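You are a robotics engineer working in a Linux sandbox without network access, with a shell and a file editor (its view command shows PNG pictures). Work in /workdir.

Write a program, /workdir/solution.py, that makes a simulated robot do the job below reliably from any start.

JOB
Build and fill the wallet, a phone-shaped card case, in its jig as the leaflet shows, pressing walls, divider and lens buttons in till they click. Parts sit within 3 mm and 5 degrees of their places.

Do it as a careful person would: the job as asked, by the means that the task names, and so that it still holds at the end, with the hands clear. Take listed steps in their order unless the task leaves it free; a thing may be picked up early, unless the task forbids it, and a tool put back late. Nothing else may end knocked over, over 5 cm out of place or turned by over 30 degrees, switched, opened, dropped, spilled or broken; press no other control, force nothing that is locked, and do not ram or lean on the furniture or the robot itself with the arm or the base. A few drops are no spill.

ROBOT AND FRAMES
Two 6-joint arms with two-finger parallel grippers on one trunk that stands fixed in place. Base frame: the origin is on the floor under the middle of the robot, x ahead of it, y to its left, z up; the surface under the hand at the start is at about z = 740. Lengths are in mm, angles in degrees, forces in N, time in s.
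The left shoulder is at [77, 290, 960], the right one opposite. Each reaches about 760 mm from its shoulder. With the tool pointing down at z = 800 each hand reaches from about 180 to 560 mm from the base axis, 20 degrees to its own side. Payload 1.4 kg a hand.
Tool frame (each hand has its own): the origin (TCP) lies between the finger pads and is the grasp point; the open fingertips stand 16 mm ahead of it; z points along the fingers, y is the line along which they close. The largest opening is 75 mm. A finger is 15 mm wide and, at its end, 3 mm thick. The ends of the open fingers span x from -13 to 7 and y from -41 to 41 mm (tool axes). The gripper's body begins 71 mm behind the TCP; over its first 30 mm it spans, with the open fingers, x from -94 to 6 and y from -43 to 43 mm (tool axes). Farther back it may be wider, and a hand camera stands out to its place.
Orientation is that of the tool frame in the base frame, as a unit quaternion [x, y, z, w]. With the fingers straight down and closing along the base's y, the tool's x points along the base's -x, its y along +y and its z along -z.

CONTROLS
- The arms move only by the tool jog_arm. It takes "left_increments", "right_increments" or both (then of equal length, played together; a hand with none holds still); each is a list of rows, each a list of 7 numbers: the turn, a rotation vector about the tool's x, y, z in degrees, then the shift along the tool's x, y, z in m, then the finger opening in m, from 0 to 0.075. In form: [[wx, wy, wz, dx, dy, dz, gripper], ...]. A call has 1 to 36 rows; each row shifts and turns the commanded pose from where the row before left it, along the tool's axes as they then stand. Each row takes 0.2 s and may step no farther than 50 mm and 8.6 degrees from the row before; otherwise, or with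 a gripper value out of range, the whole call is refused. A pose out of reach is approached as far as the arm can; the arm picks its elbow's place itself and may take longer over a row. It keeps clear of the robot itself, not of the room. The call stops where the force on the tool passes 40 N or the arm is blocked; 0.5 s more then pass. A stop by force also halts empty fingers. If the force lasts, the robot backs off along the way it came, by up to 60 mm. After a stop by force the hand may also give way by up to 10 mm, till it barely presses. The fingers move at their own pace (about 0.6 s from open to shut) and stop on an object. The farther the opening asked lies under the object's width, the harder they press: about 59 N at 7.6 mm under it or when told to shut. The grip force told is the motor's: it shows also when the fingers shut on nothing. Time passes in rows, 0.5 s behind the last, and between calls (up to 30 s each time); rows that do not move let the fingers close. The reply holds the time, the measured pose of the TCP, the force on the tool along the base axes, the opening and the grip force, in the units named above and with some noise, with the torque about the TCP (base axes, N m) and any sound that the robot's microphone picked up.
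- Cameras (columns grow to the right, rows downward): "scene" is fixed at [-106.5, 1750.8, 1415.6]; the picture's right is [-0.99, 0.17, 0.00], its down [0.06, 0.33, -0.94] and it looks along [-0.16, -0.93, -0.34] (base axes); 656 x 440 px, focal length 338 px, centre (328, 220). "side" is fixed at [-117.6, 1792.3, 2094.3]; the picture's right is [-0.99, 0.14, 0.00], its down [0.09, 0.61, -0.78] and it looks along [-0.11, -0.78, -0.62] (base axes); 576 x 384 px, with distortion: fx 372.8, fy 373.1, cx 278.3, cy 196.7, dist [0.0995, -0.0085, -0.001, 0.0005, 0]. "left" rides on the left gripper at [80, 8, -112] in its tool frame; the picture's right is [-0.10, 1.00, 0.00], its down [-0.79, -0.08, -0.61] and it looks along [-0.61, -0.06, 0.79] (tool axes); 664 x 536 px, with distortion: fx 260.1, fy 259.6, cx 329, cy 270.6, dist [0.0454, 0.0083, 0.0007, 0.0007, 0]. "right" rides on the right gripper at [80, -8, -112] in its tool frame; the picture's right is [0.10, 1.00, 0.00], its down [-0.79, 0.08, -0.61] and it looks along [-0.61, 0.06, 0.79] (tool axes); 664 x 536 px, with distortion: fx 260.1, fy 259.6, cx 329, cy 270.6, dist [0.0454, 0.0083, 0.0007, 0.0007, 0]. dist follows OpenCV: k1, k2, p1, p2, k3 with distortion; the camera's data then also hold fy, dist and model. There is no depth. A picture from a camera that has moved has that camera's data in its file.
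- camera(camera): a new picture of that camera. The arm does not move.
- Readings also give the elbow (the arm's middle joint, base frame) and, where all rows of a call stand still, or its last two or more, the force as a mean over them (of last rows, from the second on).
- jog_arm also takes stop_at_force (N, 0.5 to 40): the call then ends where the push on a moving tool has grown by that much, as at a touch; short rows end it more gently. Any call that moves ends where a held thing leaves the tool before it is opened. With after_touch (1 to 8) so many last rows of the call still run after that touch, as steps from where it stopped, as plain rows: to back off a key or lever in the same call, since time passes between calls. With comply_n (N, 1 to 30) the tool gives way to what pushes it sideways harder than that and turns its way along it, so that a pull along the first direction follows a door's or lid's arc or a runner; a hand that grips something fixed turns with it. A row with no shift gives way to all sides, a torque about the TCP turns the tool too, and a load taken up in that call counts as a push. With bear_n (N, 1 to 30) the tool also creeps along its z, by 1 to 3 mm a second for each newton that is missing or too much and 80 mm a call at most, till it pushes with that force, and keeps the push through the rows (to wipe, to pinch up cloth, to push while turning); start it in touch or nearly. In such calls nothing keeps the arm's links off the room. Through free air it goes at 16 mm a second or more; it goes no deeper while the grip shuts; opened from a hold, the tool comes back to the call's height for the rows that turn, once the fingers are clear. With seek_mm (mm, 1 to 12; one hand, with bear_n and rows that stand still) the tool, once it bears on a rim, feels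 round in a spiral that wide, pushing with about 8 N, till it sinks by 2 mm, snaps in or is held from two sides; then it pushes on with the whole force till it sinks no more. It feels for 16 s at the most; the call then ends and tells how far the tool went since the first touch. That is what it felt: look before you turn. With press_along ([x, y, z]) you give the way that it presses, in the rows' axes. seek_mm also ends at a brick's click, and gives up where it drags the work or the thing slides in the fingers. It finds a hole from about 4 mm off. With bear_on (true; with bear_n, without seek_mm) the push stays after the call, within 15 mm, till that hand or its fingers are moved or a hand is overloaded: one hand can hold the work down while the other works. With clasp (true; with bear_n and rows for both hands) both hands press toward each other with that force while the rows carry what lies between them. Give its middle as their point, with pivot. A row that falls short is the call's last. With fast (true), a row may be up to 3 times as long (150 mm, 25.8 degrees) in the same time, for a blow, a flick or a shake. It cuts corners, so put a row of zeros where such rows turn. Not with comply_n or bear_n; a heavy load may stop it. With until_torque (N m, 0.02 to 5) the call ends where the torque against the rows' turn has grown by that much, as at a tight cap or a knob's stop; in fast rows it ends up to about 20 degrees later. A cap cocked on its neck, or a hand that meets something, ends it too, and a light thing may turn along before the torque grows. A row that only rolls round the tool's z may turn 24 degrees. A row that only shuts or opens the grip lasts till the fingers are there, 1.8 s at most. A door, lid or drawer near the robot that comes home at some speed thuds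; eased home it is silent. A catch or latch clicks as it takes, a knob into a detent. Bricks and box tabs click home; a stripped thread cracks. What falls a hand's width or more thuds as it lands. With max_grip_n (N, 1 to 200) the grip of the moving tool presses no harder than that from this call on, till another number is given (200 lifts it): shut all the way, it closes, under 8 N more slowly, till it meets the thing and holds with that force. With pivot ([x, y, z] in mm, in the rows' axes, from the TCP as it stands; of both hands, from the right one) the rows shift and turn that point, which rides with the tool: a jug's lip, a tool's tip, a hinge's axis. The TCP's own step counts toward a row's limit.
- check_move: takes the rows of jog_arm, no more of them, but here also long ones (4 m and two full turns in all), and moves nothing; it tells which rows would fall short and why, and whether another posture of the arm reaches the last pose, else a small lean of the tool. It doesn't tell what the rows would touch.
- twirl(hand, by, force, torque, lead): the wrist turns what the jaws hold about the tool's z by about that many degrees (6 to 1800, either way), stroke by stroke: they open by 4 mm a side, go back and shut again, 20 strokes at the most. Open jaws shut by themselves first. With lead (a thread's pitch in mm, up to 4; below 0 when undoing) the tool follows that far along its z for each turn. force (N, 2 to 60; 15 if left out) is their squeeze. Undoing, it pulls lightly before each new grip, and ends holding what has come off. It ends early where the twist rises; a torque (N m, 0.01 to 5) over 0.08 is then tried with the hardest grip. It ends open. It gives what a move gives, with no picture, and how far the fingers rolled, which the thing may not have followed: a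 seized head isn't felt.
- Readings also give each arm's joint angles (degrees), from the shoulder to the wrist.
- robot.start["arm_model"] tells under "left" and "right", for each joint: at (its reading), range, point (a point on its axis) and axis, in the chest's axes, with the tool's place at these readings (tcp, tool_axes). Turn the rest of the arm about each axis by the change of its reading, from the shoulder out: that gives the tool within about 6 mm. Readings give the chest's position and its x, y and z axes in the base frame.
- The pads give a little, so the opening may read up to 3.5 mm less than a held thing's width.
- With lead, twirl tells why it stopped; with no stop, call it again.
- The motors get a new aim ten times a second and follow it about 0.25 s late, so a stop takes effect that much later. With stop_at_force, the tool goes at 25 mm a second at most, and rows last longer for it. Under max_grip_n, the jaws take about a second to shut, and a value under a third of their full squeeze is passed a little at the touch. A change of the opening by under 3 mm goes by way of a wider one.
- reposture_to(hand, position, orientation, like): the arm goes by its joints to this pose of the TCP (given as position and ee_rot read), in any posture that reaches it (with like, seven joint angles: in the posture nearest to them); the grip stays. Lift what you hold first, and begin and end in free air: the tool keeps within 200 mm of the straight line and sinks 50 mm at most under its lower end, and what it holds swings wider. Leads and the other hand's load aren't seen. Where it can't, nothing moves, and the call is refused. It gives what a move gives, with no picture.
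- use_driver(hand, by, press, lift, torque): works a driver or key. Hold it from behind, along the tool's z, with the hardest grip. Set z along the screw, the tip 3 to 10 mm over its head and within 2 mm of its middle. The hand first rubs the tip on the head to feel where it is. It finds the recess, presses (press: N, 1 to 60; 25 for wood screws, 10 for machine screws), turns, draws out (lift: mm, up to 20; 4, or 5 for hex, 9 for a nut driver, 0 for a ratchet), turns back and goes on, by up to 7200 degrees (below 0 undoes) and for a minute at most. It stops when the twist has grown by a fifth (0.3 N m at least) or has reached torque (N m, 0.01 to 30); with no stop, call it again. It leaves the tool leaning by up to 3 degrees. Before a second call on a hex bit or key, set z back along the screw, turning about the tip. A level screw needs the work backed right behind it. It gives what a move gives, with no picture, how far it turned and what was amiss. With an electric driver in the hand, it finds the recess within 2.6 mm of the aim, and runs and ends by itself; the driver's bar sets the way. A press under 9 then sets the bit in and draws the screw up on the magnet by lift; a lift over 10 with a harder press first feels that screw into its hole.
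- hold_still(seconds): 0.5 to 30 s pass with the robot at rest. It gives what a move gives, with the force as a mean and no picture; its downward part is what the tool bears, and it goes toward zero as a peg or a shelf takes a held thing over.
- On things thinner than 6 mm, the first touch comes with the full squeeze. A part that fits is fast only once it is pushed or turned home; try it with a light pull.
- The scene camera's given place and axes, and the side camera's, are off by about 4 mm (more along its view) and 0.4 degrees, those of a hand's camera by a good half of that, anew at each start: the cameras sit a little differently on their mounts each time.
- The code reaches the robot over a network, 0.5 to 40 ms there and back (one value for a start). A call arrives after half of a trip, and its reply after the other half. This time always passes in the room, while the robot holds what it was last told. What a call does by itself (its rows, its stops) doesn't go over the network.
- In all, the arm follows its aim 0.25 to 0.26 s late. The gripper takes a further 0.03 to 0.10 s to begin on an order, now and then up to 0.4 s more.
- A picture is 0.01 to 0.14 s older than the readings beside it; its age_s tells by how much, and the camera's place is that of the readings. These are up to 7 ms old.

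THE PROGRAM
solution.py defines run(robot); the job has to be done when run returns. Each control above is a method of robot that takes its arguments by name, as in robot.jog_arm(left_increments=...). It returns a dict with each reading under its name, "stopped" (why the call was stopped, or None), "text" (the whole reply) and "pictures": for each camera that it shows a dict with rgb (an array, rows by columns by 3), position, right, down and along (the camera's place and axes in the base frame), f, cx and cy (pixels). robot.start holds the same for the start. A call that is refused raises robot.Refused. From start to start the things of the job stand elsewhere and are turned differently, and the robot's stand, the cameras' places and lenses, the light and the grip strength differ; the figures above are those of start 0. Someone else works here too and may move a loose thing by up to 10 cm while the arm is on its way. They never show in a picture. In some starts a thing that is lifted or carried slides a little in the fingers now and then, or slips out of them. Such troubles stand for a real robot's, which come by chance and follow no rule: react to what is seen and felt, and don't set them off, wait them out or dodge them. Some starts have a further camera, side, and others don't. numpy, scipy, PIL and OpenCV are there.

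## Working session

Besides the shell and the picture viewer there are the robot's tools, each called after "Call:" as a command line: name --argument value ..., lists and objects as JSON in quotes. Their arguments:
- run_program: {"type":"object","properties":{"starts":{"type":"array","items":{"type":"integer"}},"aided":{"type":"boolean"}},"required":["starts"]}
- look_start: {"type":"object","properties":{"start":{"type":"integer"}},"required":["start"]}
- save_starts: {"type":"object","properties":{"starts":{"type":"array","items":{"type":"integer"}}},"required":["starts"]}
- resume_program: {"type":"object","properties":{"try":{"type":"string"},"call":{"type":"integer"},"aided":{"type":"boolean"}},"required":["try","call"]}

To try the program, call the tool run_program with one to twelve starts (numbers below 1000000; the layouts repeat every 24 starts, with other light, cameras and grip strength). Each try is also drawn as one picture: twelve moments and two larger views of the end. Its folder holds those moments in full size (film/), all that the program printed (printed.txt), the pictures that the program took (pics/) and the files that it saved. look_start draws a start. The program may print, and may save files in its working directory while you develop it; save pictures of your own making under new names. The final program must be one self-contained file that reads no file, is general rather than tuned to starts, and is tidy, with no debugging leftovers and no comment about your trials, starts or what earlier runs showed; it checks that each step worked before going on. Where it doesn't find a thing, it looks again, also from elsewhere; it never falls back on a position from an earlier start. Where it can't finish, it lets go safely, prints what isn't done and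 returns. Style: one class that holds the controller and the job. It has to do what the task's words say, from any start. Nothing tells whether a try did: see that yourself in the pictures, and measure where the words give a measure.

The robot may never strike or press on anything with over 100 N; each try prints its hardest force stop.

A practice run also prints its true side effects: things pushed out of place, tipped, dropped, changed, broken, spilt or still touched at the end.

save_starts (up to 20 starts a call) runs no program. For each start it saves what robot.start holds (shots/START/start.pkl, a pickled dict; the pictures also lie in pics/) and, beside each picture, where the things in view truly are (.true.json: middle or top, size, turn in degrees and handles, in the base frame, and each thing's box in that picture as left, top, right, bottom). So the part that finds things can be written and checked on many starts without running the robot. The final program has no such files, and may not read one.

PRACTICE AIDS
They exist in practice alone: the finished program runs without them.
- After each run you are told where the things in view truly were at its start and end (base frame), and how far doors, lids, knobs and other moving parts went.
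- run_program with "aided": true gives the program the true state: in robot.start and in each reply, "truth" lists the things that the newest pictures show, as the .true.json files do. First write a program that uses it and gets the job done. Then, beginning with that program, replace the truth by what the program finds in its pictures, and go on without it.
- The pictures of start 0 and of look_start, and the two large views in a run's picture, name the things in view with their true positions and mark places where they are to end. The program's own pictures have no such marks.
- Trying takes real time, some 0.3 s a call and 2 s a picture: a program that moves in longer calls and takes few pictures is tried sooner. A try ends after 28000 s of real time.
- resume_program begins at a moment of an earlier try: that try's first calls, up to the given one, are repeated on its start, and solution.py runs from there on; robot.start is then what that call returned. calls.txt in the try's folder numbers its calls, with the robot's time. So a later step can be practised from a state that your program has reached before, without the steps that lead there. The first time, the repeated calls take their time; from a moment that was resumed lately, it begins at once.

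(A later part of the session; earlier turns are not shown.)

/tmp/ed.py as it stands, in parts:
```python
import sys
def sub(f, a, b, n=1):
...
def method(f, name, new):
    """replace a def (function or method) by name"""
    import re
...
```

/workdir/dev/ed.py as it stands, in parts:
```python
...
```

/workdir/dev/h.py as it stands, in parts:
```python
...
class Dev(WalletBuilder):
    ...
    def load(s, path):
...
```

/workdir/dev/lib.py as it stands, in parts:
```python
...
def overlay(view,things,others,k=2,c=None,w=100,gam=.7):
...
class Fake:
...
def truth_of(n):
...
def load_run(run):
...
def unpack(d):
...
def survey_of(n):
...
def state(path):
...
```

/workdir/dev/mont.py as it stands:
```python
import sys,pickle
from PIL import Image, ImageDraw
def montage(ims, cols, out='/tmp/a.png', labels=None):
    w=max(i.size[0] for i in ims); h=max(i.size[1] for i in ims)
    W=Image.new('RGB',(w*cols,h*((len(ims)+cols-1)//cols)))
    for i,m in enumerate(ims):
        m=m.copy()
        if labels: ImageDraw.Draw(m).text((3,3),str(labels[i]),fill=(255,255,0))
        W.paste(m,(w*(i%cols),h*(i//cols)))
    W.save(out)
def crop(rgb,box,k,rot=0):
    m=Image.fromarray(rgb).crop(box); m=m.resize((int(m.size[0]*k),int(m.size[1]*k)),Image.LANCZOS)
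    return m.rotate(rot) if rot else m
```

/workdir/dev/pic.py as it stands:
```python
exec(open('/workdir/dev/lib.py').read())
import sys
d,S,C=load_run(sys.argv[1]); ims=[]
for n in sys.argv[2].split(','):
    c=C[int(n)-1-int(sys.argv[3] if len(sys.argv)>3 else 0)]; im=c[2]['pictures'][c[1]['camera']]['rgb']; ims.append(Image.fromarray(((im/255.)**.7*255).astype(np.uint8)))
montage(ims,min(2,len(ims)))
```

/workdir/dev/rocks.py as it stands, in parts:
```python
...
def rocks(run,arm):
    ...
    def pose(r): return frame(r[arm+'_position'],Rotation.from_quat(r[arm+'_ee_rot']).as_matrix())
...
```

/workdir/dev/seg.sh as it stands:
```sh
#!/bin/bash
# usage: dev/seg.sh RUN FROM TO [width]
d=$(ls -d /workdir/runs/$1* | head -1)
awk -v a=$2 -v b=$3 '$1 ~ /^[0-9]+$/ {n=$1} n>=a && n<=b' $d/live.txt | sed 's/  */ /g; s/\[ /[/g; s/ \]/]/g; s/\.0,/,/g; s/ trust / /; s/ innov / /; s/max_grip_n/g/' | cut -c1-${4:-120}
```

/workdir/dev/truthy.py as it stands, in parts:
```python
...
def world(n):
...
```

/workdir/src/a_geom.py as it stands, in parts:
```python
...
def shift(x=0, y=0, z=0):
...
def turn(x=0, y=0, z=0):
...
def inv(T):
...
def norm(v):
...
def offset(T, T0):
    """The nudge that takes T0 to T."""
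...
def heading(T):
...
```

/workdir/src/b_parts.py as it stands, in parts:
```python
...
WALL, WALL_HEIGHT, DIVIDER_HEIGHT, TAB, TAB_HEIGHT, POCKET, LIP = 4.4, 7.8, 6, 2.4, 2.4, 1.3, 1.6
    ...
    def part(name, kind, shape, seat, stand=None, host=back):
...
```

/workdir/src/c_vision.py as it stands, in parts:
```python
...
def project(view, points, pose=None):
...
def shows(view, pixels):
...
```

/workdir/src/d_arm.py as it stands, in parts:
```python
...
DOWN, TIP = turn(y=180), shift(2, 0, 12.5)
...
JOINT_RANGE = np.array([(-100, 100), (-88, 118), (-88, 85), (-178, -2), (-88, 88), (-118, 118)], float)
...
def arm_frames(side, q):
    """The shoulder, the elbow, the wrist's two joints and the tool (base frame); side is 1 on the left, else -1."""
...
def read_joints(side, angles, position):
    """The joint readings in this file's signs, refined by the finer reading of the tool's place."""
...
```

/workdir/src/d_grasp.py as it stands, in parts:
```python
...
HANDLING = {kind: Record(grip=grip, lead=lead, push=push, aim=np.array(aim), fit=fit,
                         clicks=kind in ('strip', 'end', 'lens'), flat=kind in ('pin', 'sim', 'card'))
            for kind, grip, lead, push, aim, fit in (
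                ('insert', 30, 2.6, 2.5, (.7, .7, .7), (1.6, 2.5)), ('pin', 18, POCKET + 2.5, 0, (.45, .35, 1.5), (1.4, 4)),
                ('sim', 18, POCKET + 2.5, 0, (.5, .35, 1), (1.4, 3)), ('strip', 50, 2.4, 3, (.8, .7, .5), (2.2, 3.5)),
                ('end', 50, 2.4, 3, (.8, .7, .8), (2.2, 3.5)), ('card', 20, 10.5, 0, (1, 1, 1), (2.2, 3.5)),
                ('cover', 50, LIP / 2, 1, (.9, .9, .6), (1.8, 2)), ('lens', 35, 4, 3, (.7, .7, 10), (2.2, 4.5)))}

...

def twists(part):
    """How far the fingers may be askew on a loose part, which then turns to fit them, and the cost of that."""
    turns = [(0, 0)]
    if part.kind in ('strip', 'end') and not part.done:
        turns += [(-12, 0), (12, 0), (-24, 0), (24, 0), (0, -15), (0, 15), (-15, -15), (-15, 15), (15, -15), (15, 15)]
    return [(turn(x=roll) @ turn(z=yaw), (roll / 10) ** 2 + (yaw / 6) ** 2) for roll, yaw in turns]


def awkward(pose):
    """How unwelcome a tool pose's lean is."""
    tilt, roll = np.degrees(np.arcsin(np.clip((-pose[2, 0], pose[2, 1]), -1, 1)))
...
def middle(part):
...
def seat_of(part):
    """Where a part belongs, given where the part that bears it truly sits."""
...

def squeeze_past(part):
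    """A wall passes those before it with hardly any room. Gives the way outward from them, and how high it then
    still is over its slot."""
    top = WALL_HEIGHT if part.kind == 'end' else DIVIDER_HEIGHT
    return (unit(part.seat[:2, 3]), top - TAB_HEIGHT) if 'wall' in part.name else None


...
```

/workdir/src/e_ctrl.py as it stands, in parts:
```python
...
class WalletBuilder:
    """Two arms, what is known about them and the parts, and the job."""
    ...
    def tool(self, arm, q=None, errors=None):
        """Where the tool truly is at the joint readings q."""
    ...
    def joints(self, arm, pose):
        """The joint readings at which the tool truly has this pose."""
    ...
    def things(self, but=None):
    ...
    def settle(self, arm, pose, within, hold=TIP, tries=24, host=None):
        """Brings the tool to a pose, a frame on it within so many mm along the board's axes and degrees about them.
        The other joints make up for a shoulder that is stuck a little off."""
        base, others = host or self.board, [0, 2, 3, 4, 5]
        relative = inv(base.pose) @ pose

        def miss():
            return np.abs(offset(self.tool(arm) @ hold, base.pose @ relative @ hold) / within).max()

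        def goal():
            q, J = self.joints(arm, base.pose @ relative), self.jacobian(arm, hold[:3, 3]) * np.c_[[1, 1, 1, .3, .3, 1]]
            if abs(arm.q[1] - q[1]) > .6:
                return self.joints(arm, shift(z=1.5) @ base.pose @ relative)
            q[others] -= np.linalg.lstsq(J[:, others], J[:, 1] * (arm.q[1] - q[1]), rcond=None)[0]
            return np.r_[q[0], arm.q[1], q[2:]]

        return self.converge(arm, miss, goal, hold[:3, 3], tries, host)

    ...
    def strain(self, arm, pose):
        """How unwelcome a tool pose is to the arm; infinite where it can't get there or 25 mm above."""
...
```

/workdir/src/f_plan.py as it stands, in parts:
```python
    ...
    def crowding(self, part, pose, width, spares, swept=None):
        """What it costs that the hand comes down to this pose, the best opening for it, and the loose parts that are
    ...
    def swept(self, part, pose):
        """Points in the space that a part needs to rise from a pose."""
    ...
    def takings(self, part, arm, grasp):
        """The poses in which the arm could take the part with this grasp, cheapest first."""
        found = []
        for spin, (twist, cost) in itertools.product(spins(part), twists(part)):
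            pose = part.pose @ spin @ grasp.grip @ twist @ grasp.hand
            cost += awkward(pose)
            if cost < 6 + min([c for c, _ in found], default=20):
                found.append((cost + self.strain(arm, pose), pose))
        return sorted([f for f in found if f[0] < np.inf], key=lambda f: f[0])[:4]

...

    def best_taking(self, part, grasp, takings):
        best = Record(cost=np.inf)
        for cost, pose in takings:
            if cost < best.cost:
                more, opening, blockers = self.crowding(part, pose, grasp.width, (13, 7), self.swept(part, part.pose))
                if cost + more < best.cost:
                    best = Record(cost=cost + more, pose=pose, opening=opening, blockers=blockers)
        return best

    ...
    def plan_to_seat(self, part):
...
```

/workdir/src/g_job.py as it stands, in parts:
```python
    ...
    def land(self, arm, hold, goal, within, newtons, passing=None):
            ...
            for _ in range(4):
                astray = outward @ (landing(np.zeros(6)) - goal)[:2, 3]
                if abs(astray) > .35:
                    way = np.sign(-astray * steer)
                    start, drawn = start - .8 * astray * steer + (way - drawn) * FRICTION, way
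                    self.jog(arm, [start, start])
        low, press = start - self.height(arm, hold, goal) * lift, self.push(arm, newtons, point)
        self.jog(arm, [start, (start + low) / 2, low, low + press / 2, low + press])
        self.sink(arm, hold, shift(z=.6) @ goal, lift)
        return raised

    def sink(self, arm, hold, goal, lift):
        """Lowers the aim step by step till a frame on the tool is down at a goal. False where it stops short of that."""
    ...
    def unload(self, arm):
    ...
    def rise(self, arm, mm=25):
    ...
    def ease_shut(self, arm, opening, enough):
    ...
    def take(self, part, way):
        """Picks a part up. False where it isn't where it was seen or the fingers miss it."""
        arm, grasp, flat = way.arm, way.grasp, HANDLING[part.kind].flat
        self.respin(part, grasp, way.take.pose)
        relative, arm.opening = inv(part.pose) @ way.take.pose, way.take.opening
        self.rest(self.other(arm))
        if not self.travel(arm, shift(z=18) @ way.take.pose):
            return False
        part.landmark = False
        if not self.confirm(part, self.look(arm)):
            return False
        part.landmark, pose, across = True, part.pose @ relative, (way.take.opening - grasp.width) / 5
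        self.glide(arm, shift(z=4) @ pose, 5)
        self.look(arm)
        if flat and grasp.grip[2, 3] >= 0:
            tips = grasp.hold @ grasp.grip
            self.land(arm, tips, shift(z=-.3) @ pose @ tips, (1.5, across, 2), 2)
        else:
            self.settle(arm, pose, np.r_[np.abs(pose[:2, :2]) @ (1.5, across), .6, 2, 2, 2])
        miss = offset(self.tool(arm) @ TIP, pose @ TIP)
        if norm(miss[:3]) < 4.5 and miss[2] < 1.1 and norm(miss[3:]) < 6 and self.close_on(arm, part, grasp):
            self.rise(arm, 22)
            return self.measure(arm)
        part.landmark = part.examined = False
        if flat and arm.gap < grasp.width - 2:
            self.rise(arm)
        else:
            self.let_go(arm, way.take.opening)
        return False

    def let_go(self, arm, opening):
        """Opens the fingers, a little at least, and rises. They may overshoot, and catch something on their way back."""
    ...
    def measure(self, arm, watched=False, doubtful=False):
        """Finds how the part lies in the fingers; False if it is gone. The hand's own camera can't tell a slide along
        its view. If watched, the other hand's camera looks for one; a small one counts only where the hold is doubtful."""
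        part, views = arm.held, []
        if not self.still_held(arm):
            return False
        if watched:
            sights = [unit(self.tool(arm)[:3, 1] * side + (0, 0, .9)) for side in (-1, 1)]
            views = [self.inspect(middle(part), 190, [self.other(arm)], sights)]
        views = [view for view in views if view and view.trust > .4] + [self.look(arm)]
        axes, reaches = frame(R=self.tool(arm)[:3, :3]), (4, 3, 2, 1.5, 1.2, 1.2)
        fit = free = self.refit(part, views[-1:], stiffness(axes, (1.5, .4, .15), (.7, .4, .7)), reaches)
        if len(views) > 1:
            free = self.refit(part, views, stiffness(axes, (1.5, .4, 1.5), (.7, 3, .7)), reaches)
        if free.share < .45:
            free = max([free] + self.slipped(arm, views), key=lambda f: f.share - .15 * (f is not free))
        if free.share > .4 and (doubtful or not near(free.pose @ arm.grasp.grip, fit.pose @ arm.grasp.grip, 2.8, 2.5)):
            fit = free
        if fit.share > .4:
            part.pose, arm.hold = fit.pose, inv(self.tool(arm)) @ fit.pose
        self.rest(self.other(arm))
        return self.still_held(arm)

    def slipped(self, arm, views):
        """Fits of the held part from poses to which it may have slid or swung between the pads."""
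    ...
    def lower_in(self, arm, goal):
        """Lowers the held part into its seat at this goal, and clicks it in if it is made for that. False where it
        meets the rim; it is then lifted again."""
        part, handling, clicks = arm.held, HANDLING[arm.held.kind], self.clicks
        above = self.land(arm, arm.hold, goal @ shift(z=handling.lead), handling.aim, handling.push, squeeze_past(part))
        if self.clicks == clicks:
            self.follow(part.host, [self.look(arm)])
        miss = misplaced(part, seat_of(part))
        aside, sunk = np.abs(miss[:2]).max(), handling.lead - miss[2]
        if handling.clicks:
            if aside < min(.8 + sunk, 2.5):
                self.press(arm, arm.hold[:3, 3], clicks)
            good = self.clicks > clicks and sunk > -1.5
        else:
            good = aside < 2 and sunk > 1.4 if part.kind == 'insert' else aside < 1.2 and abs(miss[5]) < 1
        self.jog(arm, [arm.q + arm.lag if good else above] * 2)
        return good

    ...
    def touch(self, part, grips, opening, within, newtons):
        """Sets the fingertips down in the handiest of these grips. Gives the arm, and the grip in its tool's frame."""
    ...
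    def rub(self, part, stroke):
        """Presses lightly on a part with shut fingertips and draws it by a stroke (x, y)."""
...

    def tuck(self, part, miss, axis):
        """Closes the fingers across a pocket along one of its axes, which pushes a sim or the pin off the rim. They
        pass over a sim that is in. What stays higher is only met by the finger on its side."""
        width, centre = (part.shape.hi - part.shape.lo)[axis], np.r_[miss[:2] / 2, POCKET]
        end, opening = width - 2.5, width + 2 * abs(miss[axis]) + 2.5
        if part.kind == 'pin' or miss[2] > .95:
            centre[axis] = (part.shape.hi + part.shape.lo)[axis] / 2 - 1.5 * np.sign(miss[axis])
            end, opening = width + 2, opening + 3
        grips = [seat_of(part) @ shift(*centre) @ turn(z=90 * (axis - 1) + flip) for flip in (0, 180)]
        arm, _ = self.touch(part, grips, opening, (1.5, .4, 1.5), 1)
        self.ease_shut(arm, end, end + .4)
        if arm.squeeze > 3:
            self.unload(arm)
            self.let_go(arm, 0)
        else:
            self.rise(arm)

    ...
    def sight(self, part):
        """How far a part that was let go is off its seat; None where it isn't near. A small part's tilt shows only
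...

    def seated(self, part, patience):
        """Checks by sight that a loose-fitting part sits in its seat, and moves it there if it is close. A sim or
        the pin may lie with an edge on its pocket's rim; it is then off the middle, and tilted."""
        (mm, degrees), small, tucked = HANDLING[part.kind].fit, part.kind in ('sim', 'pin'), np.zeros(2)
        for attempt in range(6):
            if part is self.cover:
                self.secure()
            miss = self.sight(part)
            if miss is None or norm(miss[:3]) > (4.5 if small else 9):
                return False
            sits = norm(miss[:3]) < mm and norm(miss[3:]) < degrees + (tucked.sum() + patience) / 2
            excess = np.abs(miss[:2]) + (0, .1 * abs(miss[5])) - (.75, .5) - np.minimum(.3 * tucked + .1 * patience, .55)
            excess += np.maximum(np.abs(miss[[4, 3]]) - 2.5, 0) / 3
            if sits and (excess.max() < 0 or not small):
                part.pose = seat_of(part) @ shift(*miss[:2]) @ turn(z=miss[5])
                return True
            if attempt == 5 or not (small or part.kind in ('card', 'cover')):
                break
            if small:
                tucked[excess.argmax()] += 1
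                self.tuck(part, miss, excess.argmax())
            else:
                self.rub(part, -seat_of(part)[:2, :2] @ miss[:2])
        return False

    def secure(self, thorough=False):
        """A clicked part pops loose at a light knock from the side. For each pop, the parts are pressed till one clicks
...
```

View /tmp/b.png

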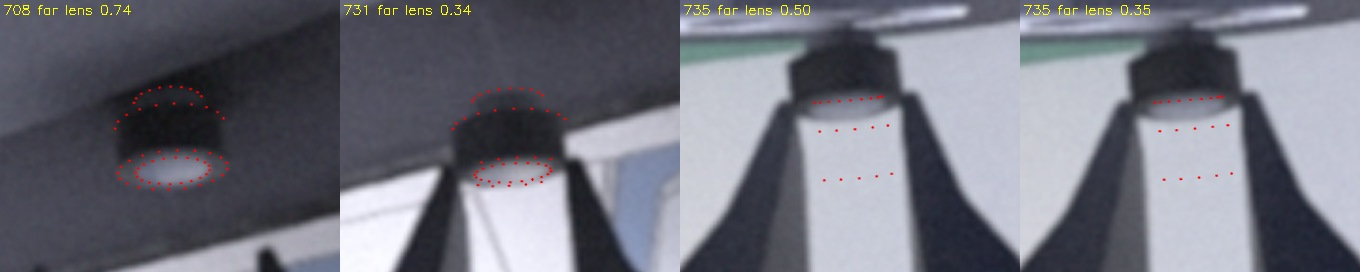

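View /tmp/a.png

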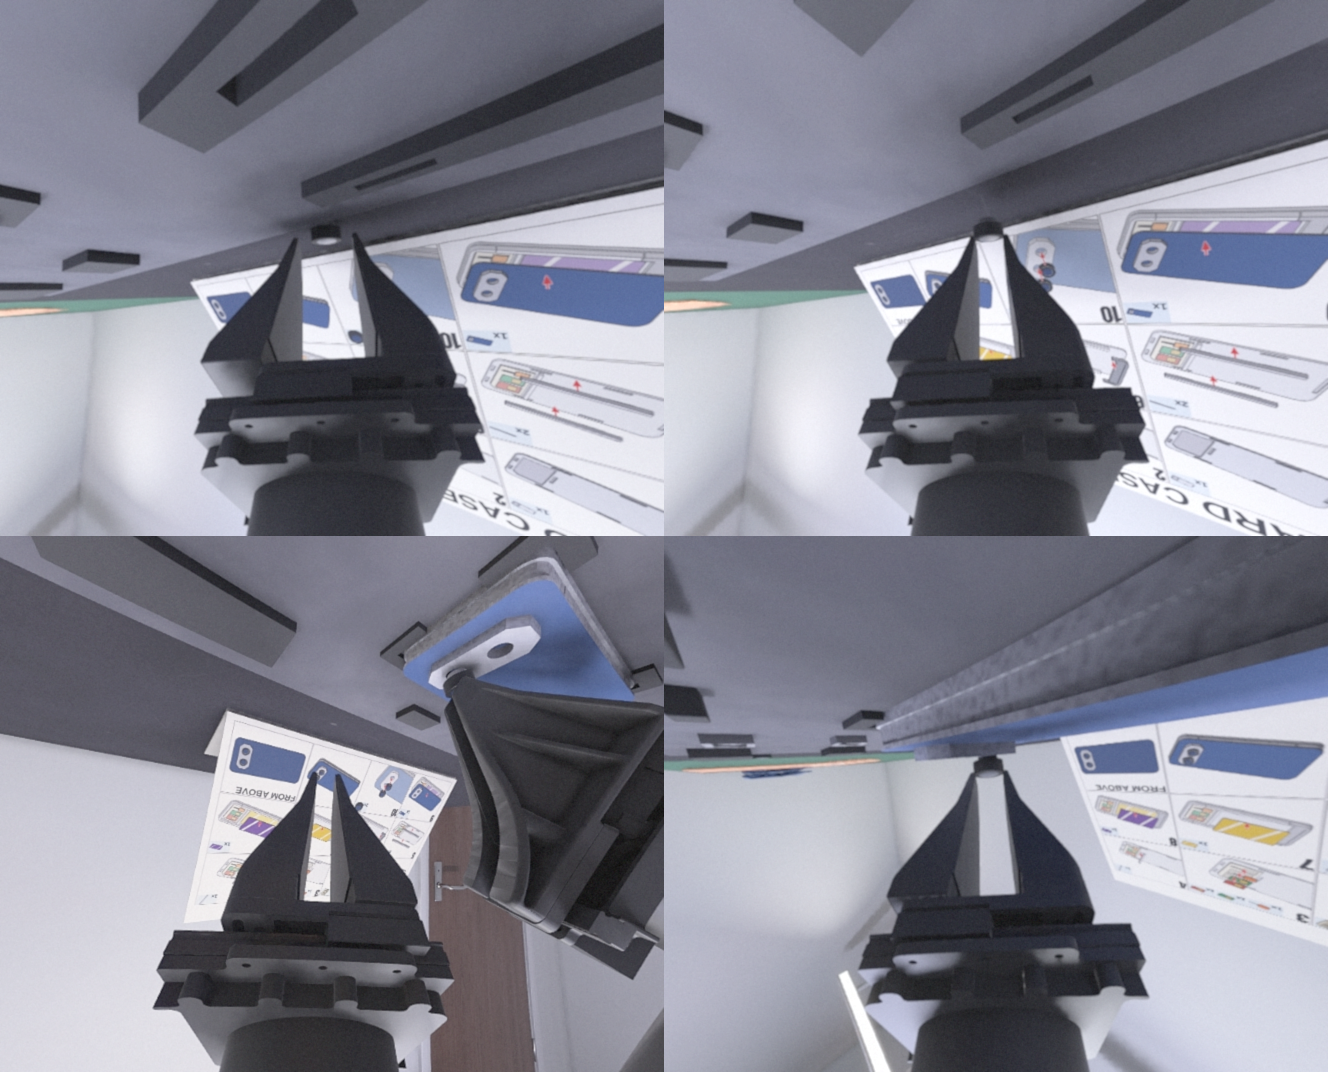

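```bash
cd /workdir; cat > dev/sights.py <<'EOF'
import pickle,glob,sys,numpy as np
exec(open('/workdir/dev/lib.py').read())
R=[]
for f in glob.glob('/workdir/runs/0*/case_*.pkl'):
    if int(f.split('/')[3][:3])<34: continue
    vs,i,poses,back,done,t,m=pickle.load(open(f,'rb'))
    if m is not None and t: R.append((i==3,t[2],*m.round(1)))
for pin in (0,1):
    A=np.array([r[1:] for r in R if r[0]==pin]); ok=A[A[:,0]<2]
    print('pin' if pin else 'sim','in n',len(ok),'mean',ok[:,1:].mean(0),'sd',ok[:,1:].std(0),'max',np.abs(ok[:,1:]).max(0),'zmax',ok[:,3].max())
    print(A[A[:,0]>=2])
EOF
python3 dev/sights.py; dev/seg.sh 035_start4 627 652 110 | grep -v "jog . 5 " | head -40
```

```text
sim in n 18 mean [-0.08 -0.36  0.22  0.26  0.01 -0.3 ] sd [0.39 0.34 0.15 1.37 1.21 0.85] max [0.7 0.8 0.5 2.7 2.4 2.4] zmax 0.5
[[ 4.   1.3 -0.5  1.1 -1.2 -3.5  0.4]
 [ 3.   1.2 -0.   0.9  0.4 -4.2 -2.1]
 [ 3.  -0.8 -0.2  0.7 -0.8  4.3 -2.5]
 [ 4.  -1.6 -0.2  1.   0.7  1.1 -1.5]]
pin in n 13 mean [ 0.02 -0.26 -0.18 -1.33 -0.07 -0.31] sd [0.48 0.54 0.15 0.76 0.91 1.65] max [0.8 0.8 0.5 3.  1.8 2.8] zmax -0.0
[[10.  -1.5  0.8  0.9  6.5  5.7  1.5]]
627 look r 0.76 [0.02 0.08 0.16 0.02 -0.01 -0.01]
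 refit back 1 share 0.58 n 206 moved [0.03 -0.01 0. -0. 0. 0.01]
>> follow 627 back [0.49 0. 0.]
630 look r 0.79 [0.47 0.2 -0. 0.02 -0.04 -0.]
634 look r 0.78 [0.59 0.11 0.23 0.02 0. -0.06]
 converge True 7 0.99
636 jog r 2 tip [57.42 1.38 773.68] F [-0.5 -0.5 2.6] gap 24.7 44.8 
637 jog r 2 tip [57.22 1.48 773.6] F [-0.3 -0.2 3.5] gap 24.7 44.5 
>> land 627 637 Fz 3.5 clicks 5 0 [0.61 0.92 0.72]
638 look r 0.76 [-0.07 0.42 0.44 0.09 0.08 0.02]
>> at [0.53 1.34 1.24 0.3 -0.01 -0.07]
 refit back 1 share 0.75 n 145 moved [-0.07 0.12 0. -0. 0. 0.02]
>> follow 638 back [0.42 0.12 0.03]
639 jog r 2 tip [56.43 2.93 778.23] F [1.5 0.6 -0.6] gap 24.7 44.7 heard: pop
641 look r 0.79 [0.77 -0.42 -0.72 -0.12 -0.07 -0.07]
 converge True 2 1.00
>> land 639 642 Fz 3.2 clicks 6 1 [1.1 1.71 0.49]
643 jog r 2 tip [57.82 3.19 779.8] F [3.4 0.7 -2.] gap 24.7 44.7 
646 look r 0.76 [0.1 -0.03 0.28 0.05 -0.05 0.01]
>> at [-0.75 2.51 8.74 0.8 0.21 -0.09]
 converge True 3 1.03
648 jog r 2 tip [57.31 1.36 773.76] F [-0.9 -0.4 1.8] gap 24.7 44.8 
649 jog r 2 tip [57.08 1.45 773.59] F [-0.4 0.5 3.1] gap 24.7 45.1 
>> land 643 649 Fz 3.1 clicks 6 1 [0.54 0.83 0.73]
650 look r 0.73 [-0.84 0.24 0.22 0.07 0.13 0.05]
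>> at [-0.33 1.03 1.08 0.36 0.05 -0.11]
 refit back 1 share 0.68 n 123 moved [0.01 0.15 0. -0. 0. 0.03]
>> follow 650 back [0.43 0.27 0.06]
651 jog r 2 tip [56.14 2.28 773.9] F [1.2 -0.1 2.1] gap 24.7 45.2 
652 jog r 1 tip [56.56 2.11 773.54] F [-1.7 -0.2 -0.5] gap 34.7 0.1 
```

```bash
cd /workdir; python3 dev/rocks.py 035_start8 left 381-409 | sed 's/ sw.*//; s/  */ /g'; cat > /tmp/q.py <<'EOF'
exec(open('/workdir/dev/lib.py').read())
w=state('035_start8/k5'); w.robot=None; p=w.parts[5]
print(p.pose.round(2)); way=w.plan_to_seat(p); print(way.cost, way.take.opening); T=way.take.pose; print((T@TIP)[:3,3], T[:3,:3].round(2)); print(w.joints(way.arm,T), way.arm.lag)
EOF
python3 /tmp/q.py
```

```text
381 29 aim [-10.46 81.08 -62.44 -39.7 -11.39 101.42] q-aim [-0.12 0.08 -2.07 1.11 0.08 -0.12]
383 4 aim [-10.46 80.16 -60.85 -42.43 -10.93 100.88] q-aim [-0.14 0.53 -0.13 -0.35 -0.08 0.42]
385 5 aim [-10.46 81.97 -60.81 -42.52 -10.93 100.86] q-aim [-0.01 -0.04 -1.59 0.8 -0.16 0.05]
386 5 aim [-10.64 81.78 -61.96 -42.09 -11.07 101.02] q-aim [ 0.07 0.18 0.28 -0.46 0.06 0.07]
387 5 aim [-10.74 81.8 -62.12 -41.98 -11.1 101.03] q-aim [ 0.1 -0.2 1.34 -1.3 -0.11 0.17]
388 5 aim [-10.75 81.52 -61.51 -42.37 -11.08 101.01] q-aim [ 0.06 -0.42 1.62 -0.92 -0.22 0.29]
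389 5 aim [-10.77 81.09 -60.48 -43.06 -11.04 100.98] q-aim [ 0.13 -0.06 0.92 -0.71 -0.15 0.21]
390 5 aim [-10.77 80.99 -60.33 -43.14 -11.03 100.96] q-aim [ 0.04 0.14 -0.63 0.47 -0.18 0.13]
391 5 aim [-10.77 81.08 -60.49 -43.03 -11.02 100.95] q-aim [ 0.08 0.06 -0.42 0.35 -0.09 0.15]
392 5 aim [-10.78 81.1 -60.43 -43.1 -11.02 100.96] q-aim [ 0.01 -0.08 0.72 -0.42 -0.17 0.15]
393 5 aim [-10.77 81. -60.28 -43.22 -11. 100.95] q-aim [ 0.03 -0.26 1.06 -0.76 -0.22 0.15]
394 5 aim [-10.78 82.07 -61.52 -42.22 -10.74 100.95] q-aim [ 0.08 -0.75 0.83 -0.39 -0.25 0.15]
395 5 aim [-10.77 81.38 -61.11 -42.6 -11. 100.93] q-aim [-0.04 0.6 -1.49 1.01 -0.01 0.26]
396 5 aim [-10.75 81.93 -62.44 -41.76 -11.04 100.91] q-aim [-0.02 0.04 -0.15 0.09 0.04 0.09]
397 5 aim [-10.75 81.94 -62.4 -41.79 -11.06 100.92] q-aim [ 0.02 0.2 -0.58 0.08 0.06 0.08]
398 5 aim [-10.75 80.41 -60.76 -42.55 -11.3 100.91] q-aim [-0.06 1. 0.08 -0.33 0.29 0.08]
399 5 aim [-10.73 81.34 -61.19 -42.59 -11.09 100.94] q-aim [-0.11 0.18 0.32 -0.38 0.21 0.16]
400 5 aim [-10.71 81.38 -61.3 -42.43 -11.13 100.94] q-aim [-0.01 0.14 -0.47 0.47 0.22 -0.04]
401 5 aim [-10.71 81.45 -61.36 -42.45 -11.16 100.96] q-aim [-0.11 -0.06 0.86 -0.64 0.15 0.04]
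402 5 aim [-10.7 81.31 -61.1 -42.59 -11.17 100.96] q-aim [-0. -0.11 0.37 -0.36 -0.02 0.04]
403 5 aim [-10.69 81.05 -60.52 -42.95 -11.16 100.98] q-aim [-0. 0.5 -0.26 0.06 -0.03 0.12]
404 5 aim [-10.69 81.44 -61.42 -42.34 -11.16 100.96] q-aim [-0.03 0. 0.95 -0.75 -0.24 0.24]
405 5 aim [-10.7 81.37 -61.31 -42.41 -11.11 100.95] q-aim [ 0.01 -0.67 0.62 -0.19 -0.09 0.25]
406 5 aim [-10.7 81.99 -61.4 -42.45 -11.11 100.72] q-aim [-0.07 -1.12 1.28 -0.56 0.01 0.08]
407 5 aim [-10.7 80.9 -60.07 -43.31 -11.1 100.97] q-aim [-0.02 -0.22 0.87 -0.68 0.09 0.03]
409 5 aim [-10.73 80.78 -60.35 -43.37 -11.11 101.18] q-aim [-0.02 0.15 -1.41 1.01 -0.01 0.01]
[[  1.     0.04  -0.01 -43.41]
 [ -0.02   0.46  -0.89 136.42]
 [ -0.03   0.89   0.46 752.88]
 [  0.     0.     0.     1.  ]]
22.40889711363502 11.4
[-46.26 130.61 758.83] [[ 0.97 -0.03  0.25]
 [-0.18 -0.78  0.6 ]
 [ 0.17 -0.63 -0.76]]
[-12.73  62.31 -15.15 -87.35  -5.85 101.23] [ 0.02 -0.05 -0.11  0.01  0.01 -0.05]
```

```bash
cd /workdir; cat > /tmp/q.py <<'EOF'
exec(open('/workdir/dev/rocks.py').read().split("if __name__")[0])
d,S,C=load_run('035_start8'); w=WalletBuilder(Fake(S))
last={}; D=[]
for i,(name,kw,r,dt) in enumerate(C,1):
    if name=='camera':
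        h=kw['camera']; arm=w.arms[h=='right']; p=r['pictures'][h]
        T=arm_frames(arm.side,last.get(h,arm.q))[-1]@arm.given_mount
        D.append((i,*(np.array(p['position'])-T[:3,3])))
    else:
        for h,s in (('left',1),('right',-1)): last[h]=read_joints(s,r[h+'_joint angles'],r[h+'_position'])
D=np.array(D); print(np.abs(D[:,1:]).mean(0)); print(D[np.argsort(-norm(D[:,1:]))[:8]])
print([k for k in C[381][2]]); 
for i,n,A,q in rocks('035_start8','left'):
    if 381<=i<=409: print(i,(arm_frames(1,A[-1])[-1]@TIP)[[0,2],3].round(1),(arm_frames(1,q)[-1]@TIP)[[0,2],3].round(1),C[i-1][2]['left_joint angles'][1:5],round(C[i-1][2]['clock']-C[i-2][2]['clock'],2))
print(JOINT_RANGE.T)
EOF
python3 /tmp/q.py; sed -n 1,72p src/d_arm.py
```

```text
[0.23 0.46 0.24]
[[109.     0.26  -0.89   0.67]
 [105.     0.3   -0.79   0.73]
 [ 35.     0.13   1.08  -0.2 ]
 [167.     0.26  -0.97   0.44]
 [255.    -0.05  -0.91   0.5 ]
 [ 66.     0.02  -0.8    0.57]
 [330.    -0.06  -0.96  -0.2 ]
 [ 31.    -0.11   0.95  -0.13]]
['stopped', 'text', 'taken', 'truth', 'pictures']


# ---------------------------------------------------------------- an arm

DOWN, TIP = turn(y=180), shift(2, 0, 12.5)
PAD, FINGER_END = 7.2, 16.5                          # half a fingertip's width, and its end along the tool's z
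JOINT_RANGE = np.array([(-100, 100), (-88, 118), (-88, 85), (-178, -2), (-88, 88), (-118, 118)], float)
FRICTION = np.array([.2, .85, .3, .15, .25, .22])    # how far a joint trails its aim, in degrees
SPRING = np.radians([80, 80, 80, 10, 10, 10])        # N m for each degree that it is held back

# What may be wrong with an arm's readings, as standard deviations: for each joint its zero, its sag, its
# backlash and what changes from place to place; and where the shoulder sits.
ARM_DOUBT = np.r_[[1.6] * 6, .5, 1, 1, 1, .7, .4, [.1] * 6, [.25] * 6, [2] * 3]
PLAY = slice(18, 24)


def arm_frames(side, q):
    """The shoulder, the elbow, the wrist's two joints and the tool (base frame); side is 1 on the left, else -1."""
    shoulder = frame((60, 300 * side, 960), rot((0, 0, q[0]))) @ frame((20, 0, 0), rot((0, q[1], 0)))
    elbow = shoulder @ frame((0, 0, 264), rot((0, q[2], 0)))
    pitch = elbow @ frame((245, 0, 60), rot((0, q[3], 0)))
    wrist = pitch @ frame((0, 0, -74), rot((q[4], 0, 0)) @ rot((0, 0, q[5])))
    return shoulder, elbow, pitch, wrist, wrist @ frame((-44, 0, -166.3), DOWN[:3, :3])


def arm_jacobian(side, q, point):
    """How a point of the tool's frame shifts and the tool turns for a degree of each joint (base frame)."""
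    shoulder, elbow, pitch, wrist, tool = arm_frames(side, q)
    axes = np.array([(0, 0, 1), shoulder[:3, 1], elbow[:3, 1], pitch[:3, 1], pitch[:3, 0], wrist[:3, 2]])
    pivots = np.array([(60, 300 * side, 960), shoulder[:3, 3], elbow[:3, 3], pitch[:3, 3], wrist[:3, 3], wrist[:3, 3]])
    return np.c_[np.radians(np.cross(axes, apply(tool, point) - pivots)), axes].T


def read_joints(side, angles, position):
    """The joint readings in this file's signs, refined by the finer reading of the tool's place."""
    q = (np.delete(np.array(angles, float), 2) - (0, 0, 90, 90, 90, 0)) * (-side, 1, 1, 1, side, side)
    J = arm_jacobian(side, q, (0, 0, 0))[:3]
    return q + J.T @ np.linalg.solve(J @ J.T + 3 * np.eye(3), position - arm_frames(side, q)[-1][:3, 3])


def arm_joints(side, T):
    """The joint angles for a tool pose in the base frame; beyond reach the elbow's angle leaves its range."""
    x, y, z = apply(T, (-44, 0, -166.3)) - (60, 300 * side, 960)
    yaw = np.degrees(np.arctan2(y, x))
    M = rot((0, 0, -yaw)) @ T[:3, :3] @ DOWN[:3, :3]
    pitch = np.arctan2(M[0, 2], M[2, 2])
    out, up, forearm = np.hypot(x, y) - 20 + 74 * np.sin(pitch), z + 74 * np.cos(pitch), np.hypot(245, 60)
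    reach = (out * out + up * up - 264 ** 2 - forearm ** 2) / (2 * 264 * forearm)
    bend = np.arccos(np.clip(reach, -1, 1))
    shoulder = np.arctan2(out, up) - np.arctan2(forearm * np.sin(bend), 264 + forearm * np.cos(bend))
    elbow = bend - np.arctan2(245, 60) - 10 * max(reach - 1, 0)
    return np.r_[yaw, np.degrees((shoulder, elbow, pitch - shoulder - elbow, -np.arcsin(np.clip(M[1, 2], -1, 1)),
                                  np.arctan2(M[1, 0], M[1, 1])))]


def joint_room(q):
    """Degrees to the nearest joint limit; the straight elbow counts as one."""
    return min((q - JOINT_RANGE[:, 0]).min(), (JOINT_RANGE[:, 1] - q).min(), (q[2] + 76) / 4)


def joint_error(errors, q, pull):
    """How far the joints truly are from their readings q; pull is the way that each was last drawn."""
    upper, fore, hand, across = np.sin(np.radians((q[1], q[1] + q[2] + 76, -q[1:4].sum(), q[4])))
    load = (q[0] / 60, upper + .7 * fore + .25 * hand - 1.2, fore + .35 * hand - .8, hand, across, q[5] / 90)
    return errors[:6] + errors[6:12] * load + errors[12:18] * pull + errors[PLAY]


# A finger as two hulls in the tool's frame, y counted outward from its pad.
FINGER = (((7, 0, 15), (7, 2.3, 15), (-2, 0, 15), (-12, 0, 5), (6, 7.5, -6), (6, 1, -6), (-20, 0, -4)),
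          ((6, 7.5, -6), (5, 27, -40), (5, 28, -50), (5, 27, -62), (5, 4, -62), (-46, 0, -43), (-20, 0, -4), (6, 1, -6)))

Traceback (most recent call last):
  File "/tmp/q.py", line 14, in <module>
    if 381<=i<=409: print(i,(arm_frames(1,A[-1])[-1]@TIP)[[0,2],3].round(1),(arm_frames(1,q)[-1]@TIP)[[0,2],3].round(1),C[i-1][2]['left_joint angles'][1:5],round(C[i-1][2]['clock']-C[i-2][2]['clock'],2))
                                                                                                                                                                                     ~~~~~~~~~^^^^^^^^^
KeyError: 'clock'
```

```bash
cd /workdir; cat > /tmp/q.py <<'EOF'
exec(open('/workdir/dev/rocks.py').read().split("if __name__")[0])
d,S,C=load_run('035_start8')
for i,n,A,q in rocks('035_start8','left'):
    if 381<=i<=404: print(i,(arm_frames(1,A[-1])[-1]@TIP)[[0,2],3].round(1),(arm_frames(1,q)[-1]@TIP)[[0,2],3].round(1),np.array(C[i-1][2]['left_joint angles'])[[1,3,4]],[ (t['centre'].tolist() if hasattr(t['centre'],'tolist') else t['centre'],t['tilt']) for t in C[i-1][2].get('truth',[]) if 'long wall' in t['name'] and t['centre'][0]>600][:1] if i in (381,404) else '')
print(C[387][2]['text'][:900])
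EOF
python3 /tmp/q.py; python3 dev/pic.py 035_start8 384,408
```

```text
381 [662.2 758.5] [665.7 768.2] [81.2 25.5 51.4] [([663.0, 96.0, 745.0], 0)]
383 [669.1 762.6] [668.9 758.5] [80.7 29.  47.2] 
385 [662.8 743.1] [666.5 752.1] [81.9 27.6 48.3] 
386 [666.1 751.6] [666.3 748.7] [82.  28.3 47.4] 
387 [666.  752.3] [666.2 748.7] [81.6 29.2 46.7] 
388 [665.8 752.1] [664.  748.6] [81.1 30.1 46.7] 
389 [665.6 751.6] [664.9 748.2] [81.  30.4 46.2] 
390 [665.6 751.9] [666.  753.7] [81.1 29.  47.3] 
391 [665.5 751.6] [666.  753.1] [81.2 29.1 47.3] 
392 [665.4 751.2] [664.1 748.7] [81.  30.3 46.5] 
393 [665.6 751.5] [664.8 749.4] [80.8 30.8 46. ] 
394 [663.5 745.7] [664.3 749.6] [81.3 29.3 47.4] 
395 [665.5 751.5] [665.9 752.5] [82.  27.4 48.4] 
396 [666.  752.3] [666.1 752.6] [82.  27.4 48.3] 
397 [665.8 752. ] [667.4 753.2] [82.1 27.  48.3] 
398 [666.9 760. ] [664.5 749. ] [81.4 29.3 47.1] 
399 [666.  752.5] [665.3 749. ] [81.5 29.1 47. ] 
400 [665.7 752.5] [665.6 752.8] [81.5 28.2 48. ] 
401 [665.7 752.1] [664.5 748.4] [81.4 29.5 46.9] 
402 [665.7 752.3] [665.9 751.9] [81.2 29.3 47.1] 
403 [665.5 752.2] [664.7 748.5] [81.5 29.2 47.1] 
404 [665.7 752.5] [664.3 748.4] [81.4 29.5 46.9] [([669.0, 96.0, 742.0], 90)]
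clock: 708.6
left_position: [660.1, 110.5, 759.5]
left_ee_rot: [-0.68, 0.701, -0.213, 0.027]
left_force: [-1.7, 0.5, -0.4]
left_ft_torque: [0.0, -0.03, 0.02]
left_finger_gap: 10.9
left_finger_force: 0.1
left_joint angles: [10.7, 81.1, 0.0, 30.1, 46.7, 78.7, 101.3]
left_elbow: [335.9, 247.9, 1001.1]
right_position: [254.3, -336.8, 959.6]
right_ee_rot: [-0.01, 1.0, 0.008, 0.013]
right_force: [1.3, -0.1, -0.6]
right_ft_torque: [0.0, -0.04, 0.05]
right_finger_gap: 10.2
right_finger_force: 0.0
right_joint angles: [-9.4, -7.8, 0.0, 116.3, 70.2, 88.8, -10.5]
right_elbow: [44.1, -296.9, 1222.1]
left joints allow a turn about the tool's z of: [0.0, -10.0]
chest position: [0.1, -0.0, 960.0]
chest axes: [[1.0, 0.0, 0.0], [0.0, 1.0, 0.0], [0.0, 0.0, 1.0]]
```

View /tmp/a.png

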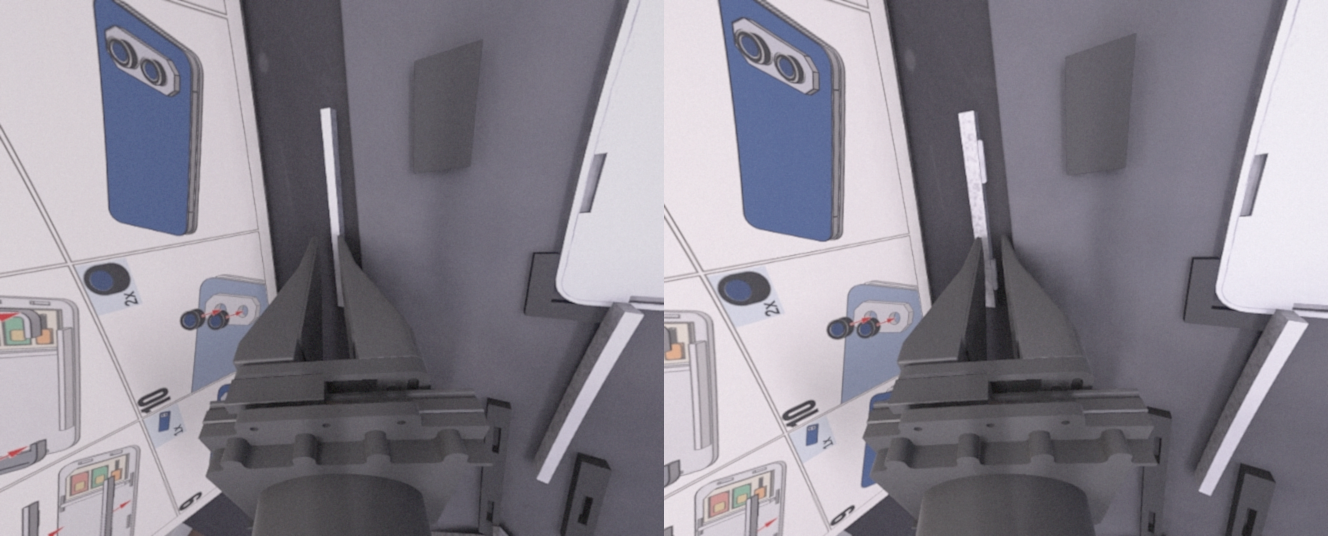

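```bash
cd /workdir; cat > /tmp/p.py <<'EOF'
exec(open('/workdir/dev/ed.py').read())
# twists widen the opening
method('src/d_grasp.py','twists','''
def twists(part):
    """How far the fingers may be askew on a loose part, which then turns to fit them; the cost of that, and how much
    wider it makes the part."""
    turns = [(0, 0)]
    if part.kind in ('strip', 'end') and not part.done:
        turns += [(-12, 0), (12, 0), (-24, 0), (24, 0), (0, -15), (0, 15), (-15, -15), (-15, 15), (15, -15), (15, 15)]
    return [(shift(z=2) @ turn(x=roll) @ turn(z=yaw) @ shift(z=-2), (roll / 10) ** 2 + (yaw / 6) ** 2, abs(roll) / 10 + abs(yaw) / 4)
            for roll, yaw in turns]
''')
sub('src/f_plan.py','for spin, (twist, cost) in','for spin, (twist, cost, wider) in')
sub('src/f_plan.py','min([c for c, _ in found], default=20)','min([f[0] for f in found], default=20)')
sub('src/f_plan.py','found.append((cost + self.strain(arm, pose), pose))','found.append((cost + self.strain(arm, pose), pose, grasp.width + wider))')
sub('src/f_plan.py','''        for cost, pose in takings:
            if cost < best.cost:
                more, opening, blockers = self.crowding(part, pose, grasp.width, (13, 7), self.swept(part, part.pose))
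                if cost + more < best.cost:
                    best = Record(cost=cost + more, pose=pose, opening=opening, blockers=blockers)''','''        for cost, pose, width in takings:
            if cost < best.cost:
                more, opening, blockers = self.crowding(part, pose, width, (13, 10, 7), self.swept(part, part.pose))
                if cost + more < best.cost:
                    best = Record(cost=cost + more, pose=pose, opening=opening, spare=opening - width, blockers=blockers)''')
sub('src/f_plan.py','def best_taking(self, part, grasp, takings):','def best_taking(self, part, grasp, takings):')
sub('src/g_job.py','''        part.landmark, pose, across = True, part.pose @ relative, (way.take.opening - grasp.width) / 5
''','''        part.landmark, pose = True, part.pose @ relative
        along, across, deep = min(3, 1 + part.shape.hi[0] / 15), way.take.spare / 5, .6 if flat or part.kind == 'insert' else 1
''')
sub('src/g_job.py','(1.5, across, 2), 2)','(along, across, 2), 2)')
sub('src/g_job.py','''            self.settle(arm, pose, np.r_[np.abs(pose[:2, :2]) @ (1.5, across), .6, 2, 2, 2])
        miss = offset(self.tool(arm) @ TIP, pose @ TIP)
        if norm(miss[:3]) < 4.5 and miss[2] < 1.1 and norm(miss[3:]) < 6''','''            self.settle(arm, pose, (along, across, deep, 2.5, 2.5, 2.5))
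        miss = offset(self.tool(arm) @ TIP, pose @ TIP)
        if norm(miss[:3]) < 5.5 and miss[2] < deep + .5 and norm(miss[3:]) < 6''')
sub('src/e_ctrl.py','''        """Brings the tool to a pose, a frame on it within so many mm along the board's axes and degrees about them.
        The other joints make up for a shoulder that is stuck a little off."""
        base, others = host or self.board, [0, 2, 3, 4, 5]
        relative = inv(base.pose) @ pose

        def miss():
            return np.abs(offset(self.tool(arm) @ hold, base.pose @ relative @ hold) / within).max()
''','''        """Brings the tool to a pose, a frame on it within so many mm along its level axes and degrees about them.
        The other joints make up for a shoulder that is stuck a little off."""
        base, others = host or self.board, [0, 2, 3, 4, 5]
        relative, level = inv(base.pose) @ pose, turn(z=-heading(pose @ hold @ turn(z=90)) + 90)

        def miss():
            return np.abs(offset(level @ self.tool(arm) @ hold, level @ base.pose @ relative @ hold) / within).max()
''')
# slipped fits need real evidence
sub('src/g_job.py','''            free = max([free] + self.slipped(arm, views), key=lambda f: f.share - .15 * (f is not free))
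''','''            free = max([free] + self.slipped(arm, views), key=lambda f: f.share * f.count * (2 if f is free else 1))
''')
# rim test
method('src/g_job.py','tuck','''
    def tuck(self, part, miss, axis):
        """Closes the fingers across a pocket along one of its axes, so that one of them pushes a sim or the pin off
        the rim, and the other stays clear."""
        width, centre = (part.shape.hi - part.shape.lo)[axis], np.r_[miss[:2] / 2, POCKET]
        centre[axis] = (part.shape.hi + part.shape.lo)[axis] / 2 - 1.5 * np.sign(miss[axis])
        grips = [seat_of(part) @ shift(*centre) @ turn(z=90 * (axis - 1) + flip) for flip in (0, 180)]
        arm, _ = self.touch(part, grips, width + 2 * abs(miss[axis]) + 5.5, (1.5, .45, 1.5), 1)
        self.ease_shut(arm, width + 2, width + 2.4)
        if arm.squeeze > 3:
            self.unload(arm)
            self.let_go(arm, 0)
        else:
            self.rise(arm)
''')
method('src/g_job.py','seated','''
    def seated(self, part, patience):
        """Checks by sight that a loose-fitting part sits in its seat, and moves it there if it is close."""
        (mm, degrees), small, tucked = HANDLING[part.kind].fit, part.kind in ('sim', 'pin'), np.zeros(2)
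        for attempt in range(6):
            if part is self.cover:
                self.secure()
            miss = self.sight(part)
            if miss is None or norm(miss[:3]) > (4.5 if small else 9):
                return False
            signs = on_rim(part, miss) - min(.3 * tucked.sum() + .15 * patience, 1)
            if norm(miss[:3]) < mm and norm(miss[3:]) < degrees and not (small and signs.max() > -.5):
                part.pose = seat_of(part) @ shift(*miss[:2]) @ turn(z=miss[5])
                return True
            if attempt == 5 or not (small or part.kind in ('card', 'cover')):
                break
            if small:
                axis = (signs - tucked / 2).argmax()
                tucked[axis] += 1
                self.tuck(part, miss, axis)
            else:
                self.rub(part, -seat_of(part)[:2, :2] @ miss[:2])
        return False
''')
sub('src/d_grasp.py','''def squeeze_past(part):''','''def on_rim(part, miss):
    """For each axis of its pocket, how much speaks for a sim or the pin lying on the rim: it is then high, tilted
    and off the middle."""
    high = miss[2] - (.2 if part.kind == 'pin' else .55)
    return 4 * high + (np.abs(miss[[4, 3]]) - 1.75) / 3 + np.abs(miss[:2]) - .75 + (0, .05 * abs(miss[5]))


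def squeeze_past(part):''')
sub('src/d_grasp.py',"(.45, .35, 1.5), (1.4, 4))","(.45, .35, 1.5), (1.6, 6))")
sub('src/d_grasp.py',"(.5, .35, 1), (1.4, 3))","(.45, .35, 1), (1.6, 5))")
sub('src/d_grasp.py',"('cover', 50, LIP / 2, 1, (.9, .9, .6), (1.8, 2))","('cover', 50, LIP + .5, 1, (.6, .6, .4), (1.8, 2))")
sub('src/g_job.py',"else aside < 1.2 and abs(miss[5]) < 1","else aside < 1 and abs(miss[5]) < .7")
sub('src/g_job.py',"self.sink(arm, hold, shift(z=.6) @ goal, lift)","self.sink(arm, hold, shift(z=.6) @ goal, lift)")
EOF
python3 /tmp/p.py; grep -n "def heading" -A3 src/a_geom.py; grep -n "def offset" -A4 src/a_geom.py; python3 - <<'EOF'
exec(open('/workdir/dev/lib.py').read())
for n,k in ((2,'divider'),(2,'board'),(2,'leaflet'),(11,'lens'),(4,'divider'),(23,'lens'),(8,'lens'),(15,'lens')):
    print(n,[(t['name'][:9],t['centre'],t['yaw'],t['tilt']) for t in truth_of(n) if k in t['name']])
EOF
```

```text
80:def heading(T):
81-    return np.degrees(np.arctan2(T[1, 0] - T[0, 1], T[0, 0] + T[1, 1]))
82-
83-
65:def offset(T, T0):
66-    """The nudge that takes T0 to T."""
67-    return np.r_[T[:3, 3] - T0[:3, 3], rotvec(T[:3, :3] @ T0[:3, :3].T)]
68-
69-
2 [('divider s', [659.0, -165.0, 749.0], -180.0, 99)]
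2 [('wallet pa', [525.0, -95.0, 748.0], -90.0, 0)]
2 []
11 [('black len', [560.0, 136.0, 754.0], -169.0, 0), ('black len', [607.0, 2.0, 748.0], -162.0, 59)]
4 []
23 [('black len', [233.0, -56.0, 748.0], 74.0, 92), ('black len', [297.0, 158.0, 754.0], -170.0, 0)]
8 [('black len', [393.0, -83.0, 748.0], 134.0, 63), ('black len', [453.0, 204.0, 754.0], 92.0, 0)]
15 [('black len', [317.0, -94.0, 754.0], -3.0, 0), ('black len', [507.0, -76.0, 747.0], -37.0, 27)]
```

```bash
cd /workdir; cat > /tmp/p.py <<'EOF'
exec(open('/workdir/dev/ed.py').read())
sub('src/e_ctrl.py',"turn(z=-heading(pose @ hold @ turn(z=90)) + 90)","turn(z=np.degrees(np.arctan2(*(pose @ hold)[:2, 1])))")
EOF
python3 /tmp/p.py; cat > /tmp/q.py <<'EOF'
exec(open('/workdir/dev/truthy.py').read())
ims=[]
for n,k in ((2,4),(11,13)):
    w=world(n); p=w.parts[k]; print(p.truth); print(p.pose.round(2))
    _,D=survey_of(n); c=middle(p)
    vs=D['views']+[unpack(v) for x in D.get('close',[]) for v in (x if isinstance(x,list) else [x]) if isinstance(v,dict) and 'png' in v]
    print(D.keys(),len(vs))
    vs=sorted([v for v in vs if shows(v,project(v,c))],key=lambda v:norm(v.pose[:3,3]-c))[:2]
    ims+=[overlay(v,[p],w.things(),5,project(v,c),60) for v in vs]
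montage(ims,2)
EOF
python3 /tmp/q.py
```

```text
{'name': 'divider strip', 'centre': [659.0, -165.0, 749.0], 'size': [4.0, 63.0, 8.0], 'yaw': -180.0, 'tilt': 99, 'foot_top_z': [740.0, 758.0]}
[[  1.    0.    0.   70. ]
 [  0.    0.   -1.  135.8]
 [  0.    1.    0.  742.2]
 [  0.    0.    0.    1. ]]
dict_keys(['first', 'survey', 'board', 'B', 'seen', 'loose', 'views']) 8
{'name': 'black lens button', 'centre': [607.0, 2.0, 748.0], 'size': [17.0, 17.0, 11.0], 'yaw': -162.0, 'tilt': 59, 'foot_top_z': [737.0, 759.0]}
[[  0.38   0.3   -0.87  54.33]
 [ -0.81   0.56  -0.17 132.26]
 [  0.44   0.77   0.46 747.88]
 [  0.     0.     0.     1.  ]]
dict_keys(['first', 'survey', 'board', 'B', 'seen', 'loose', 'views']) 8
```

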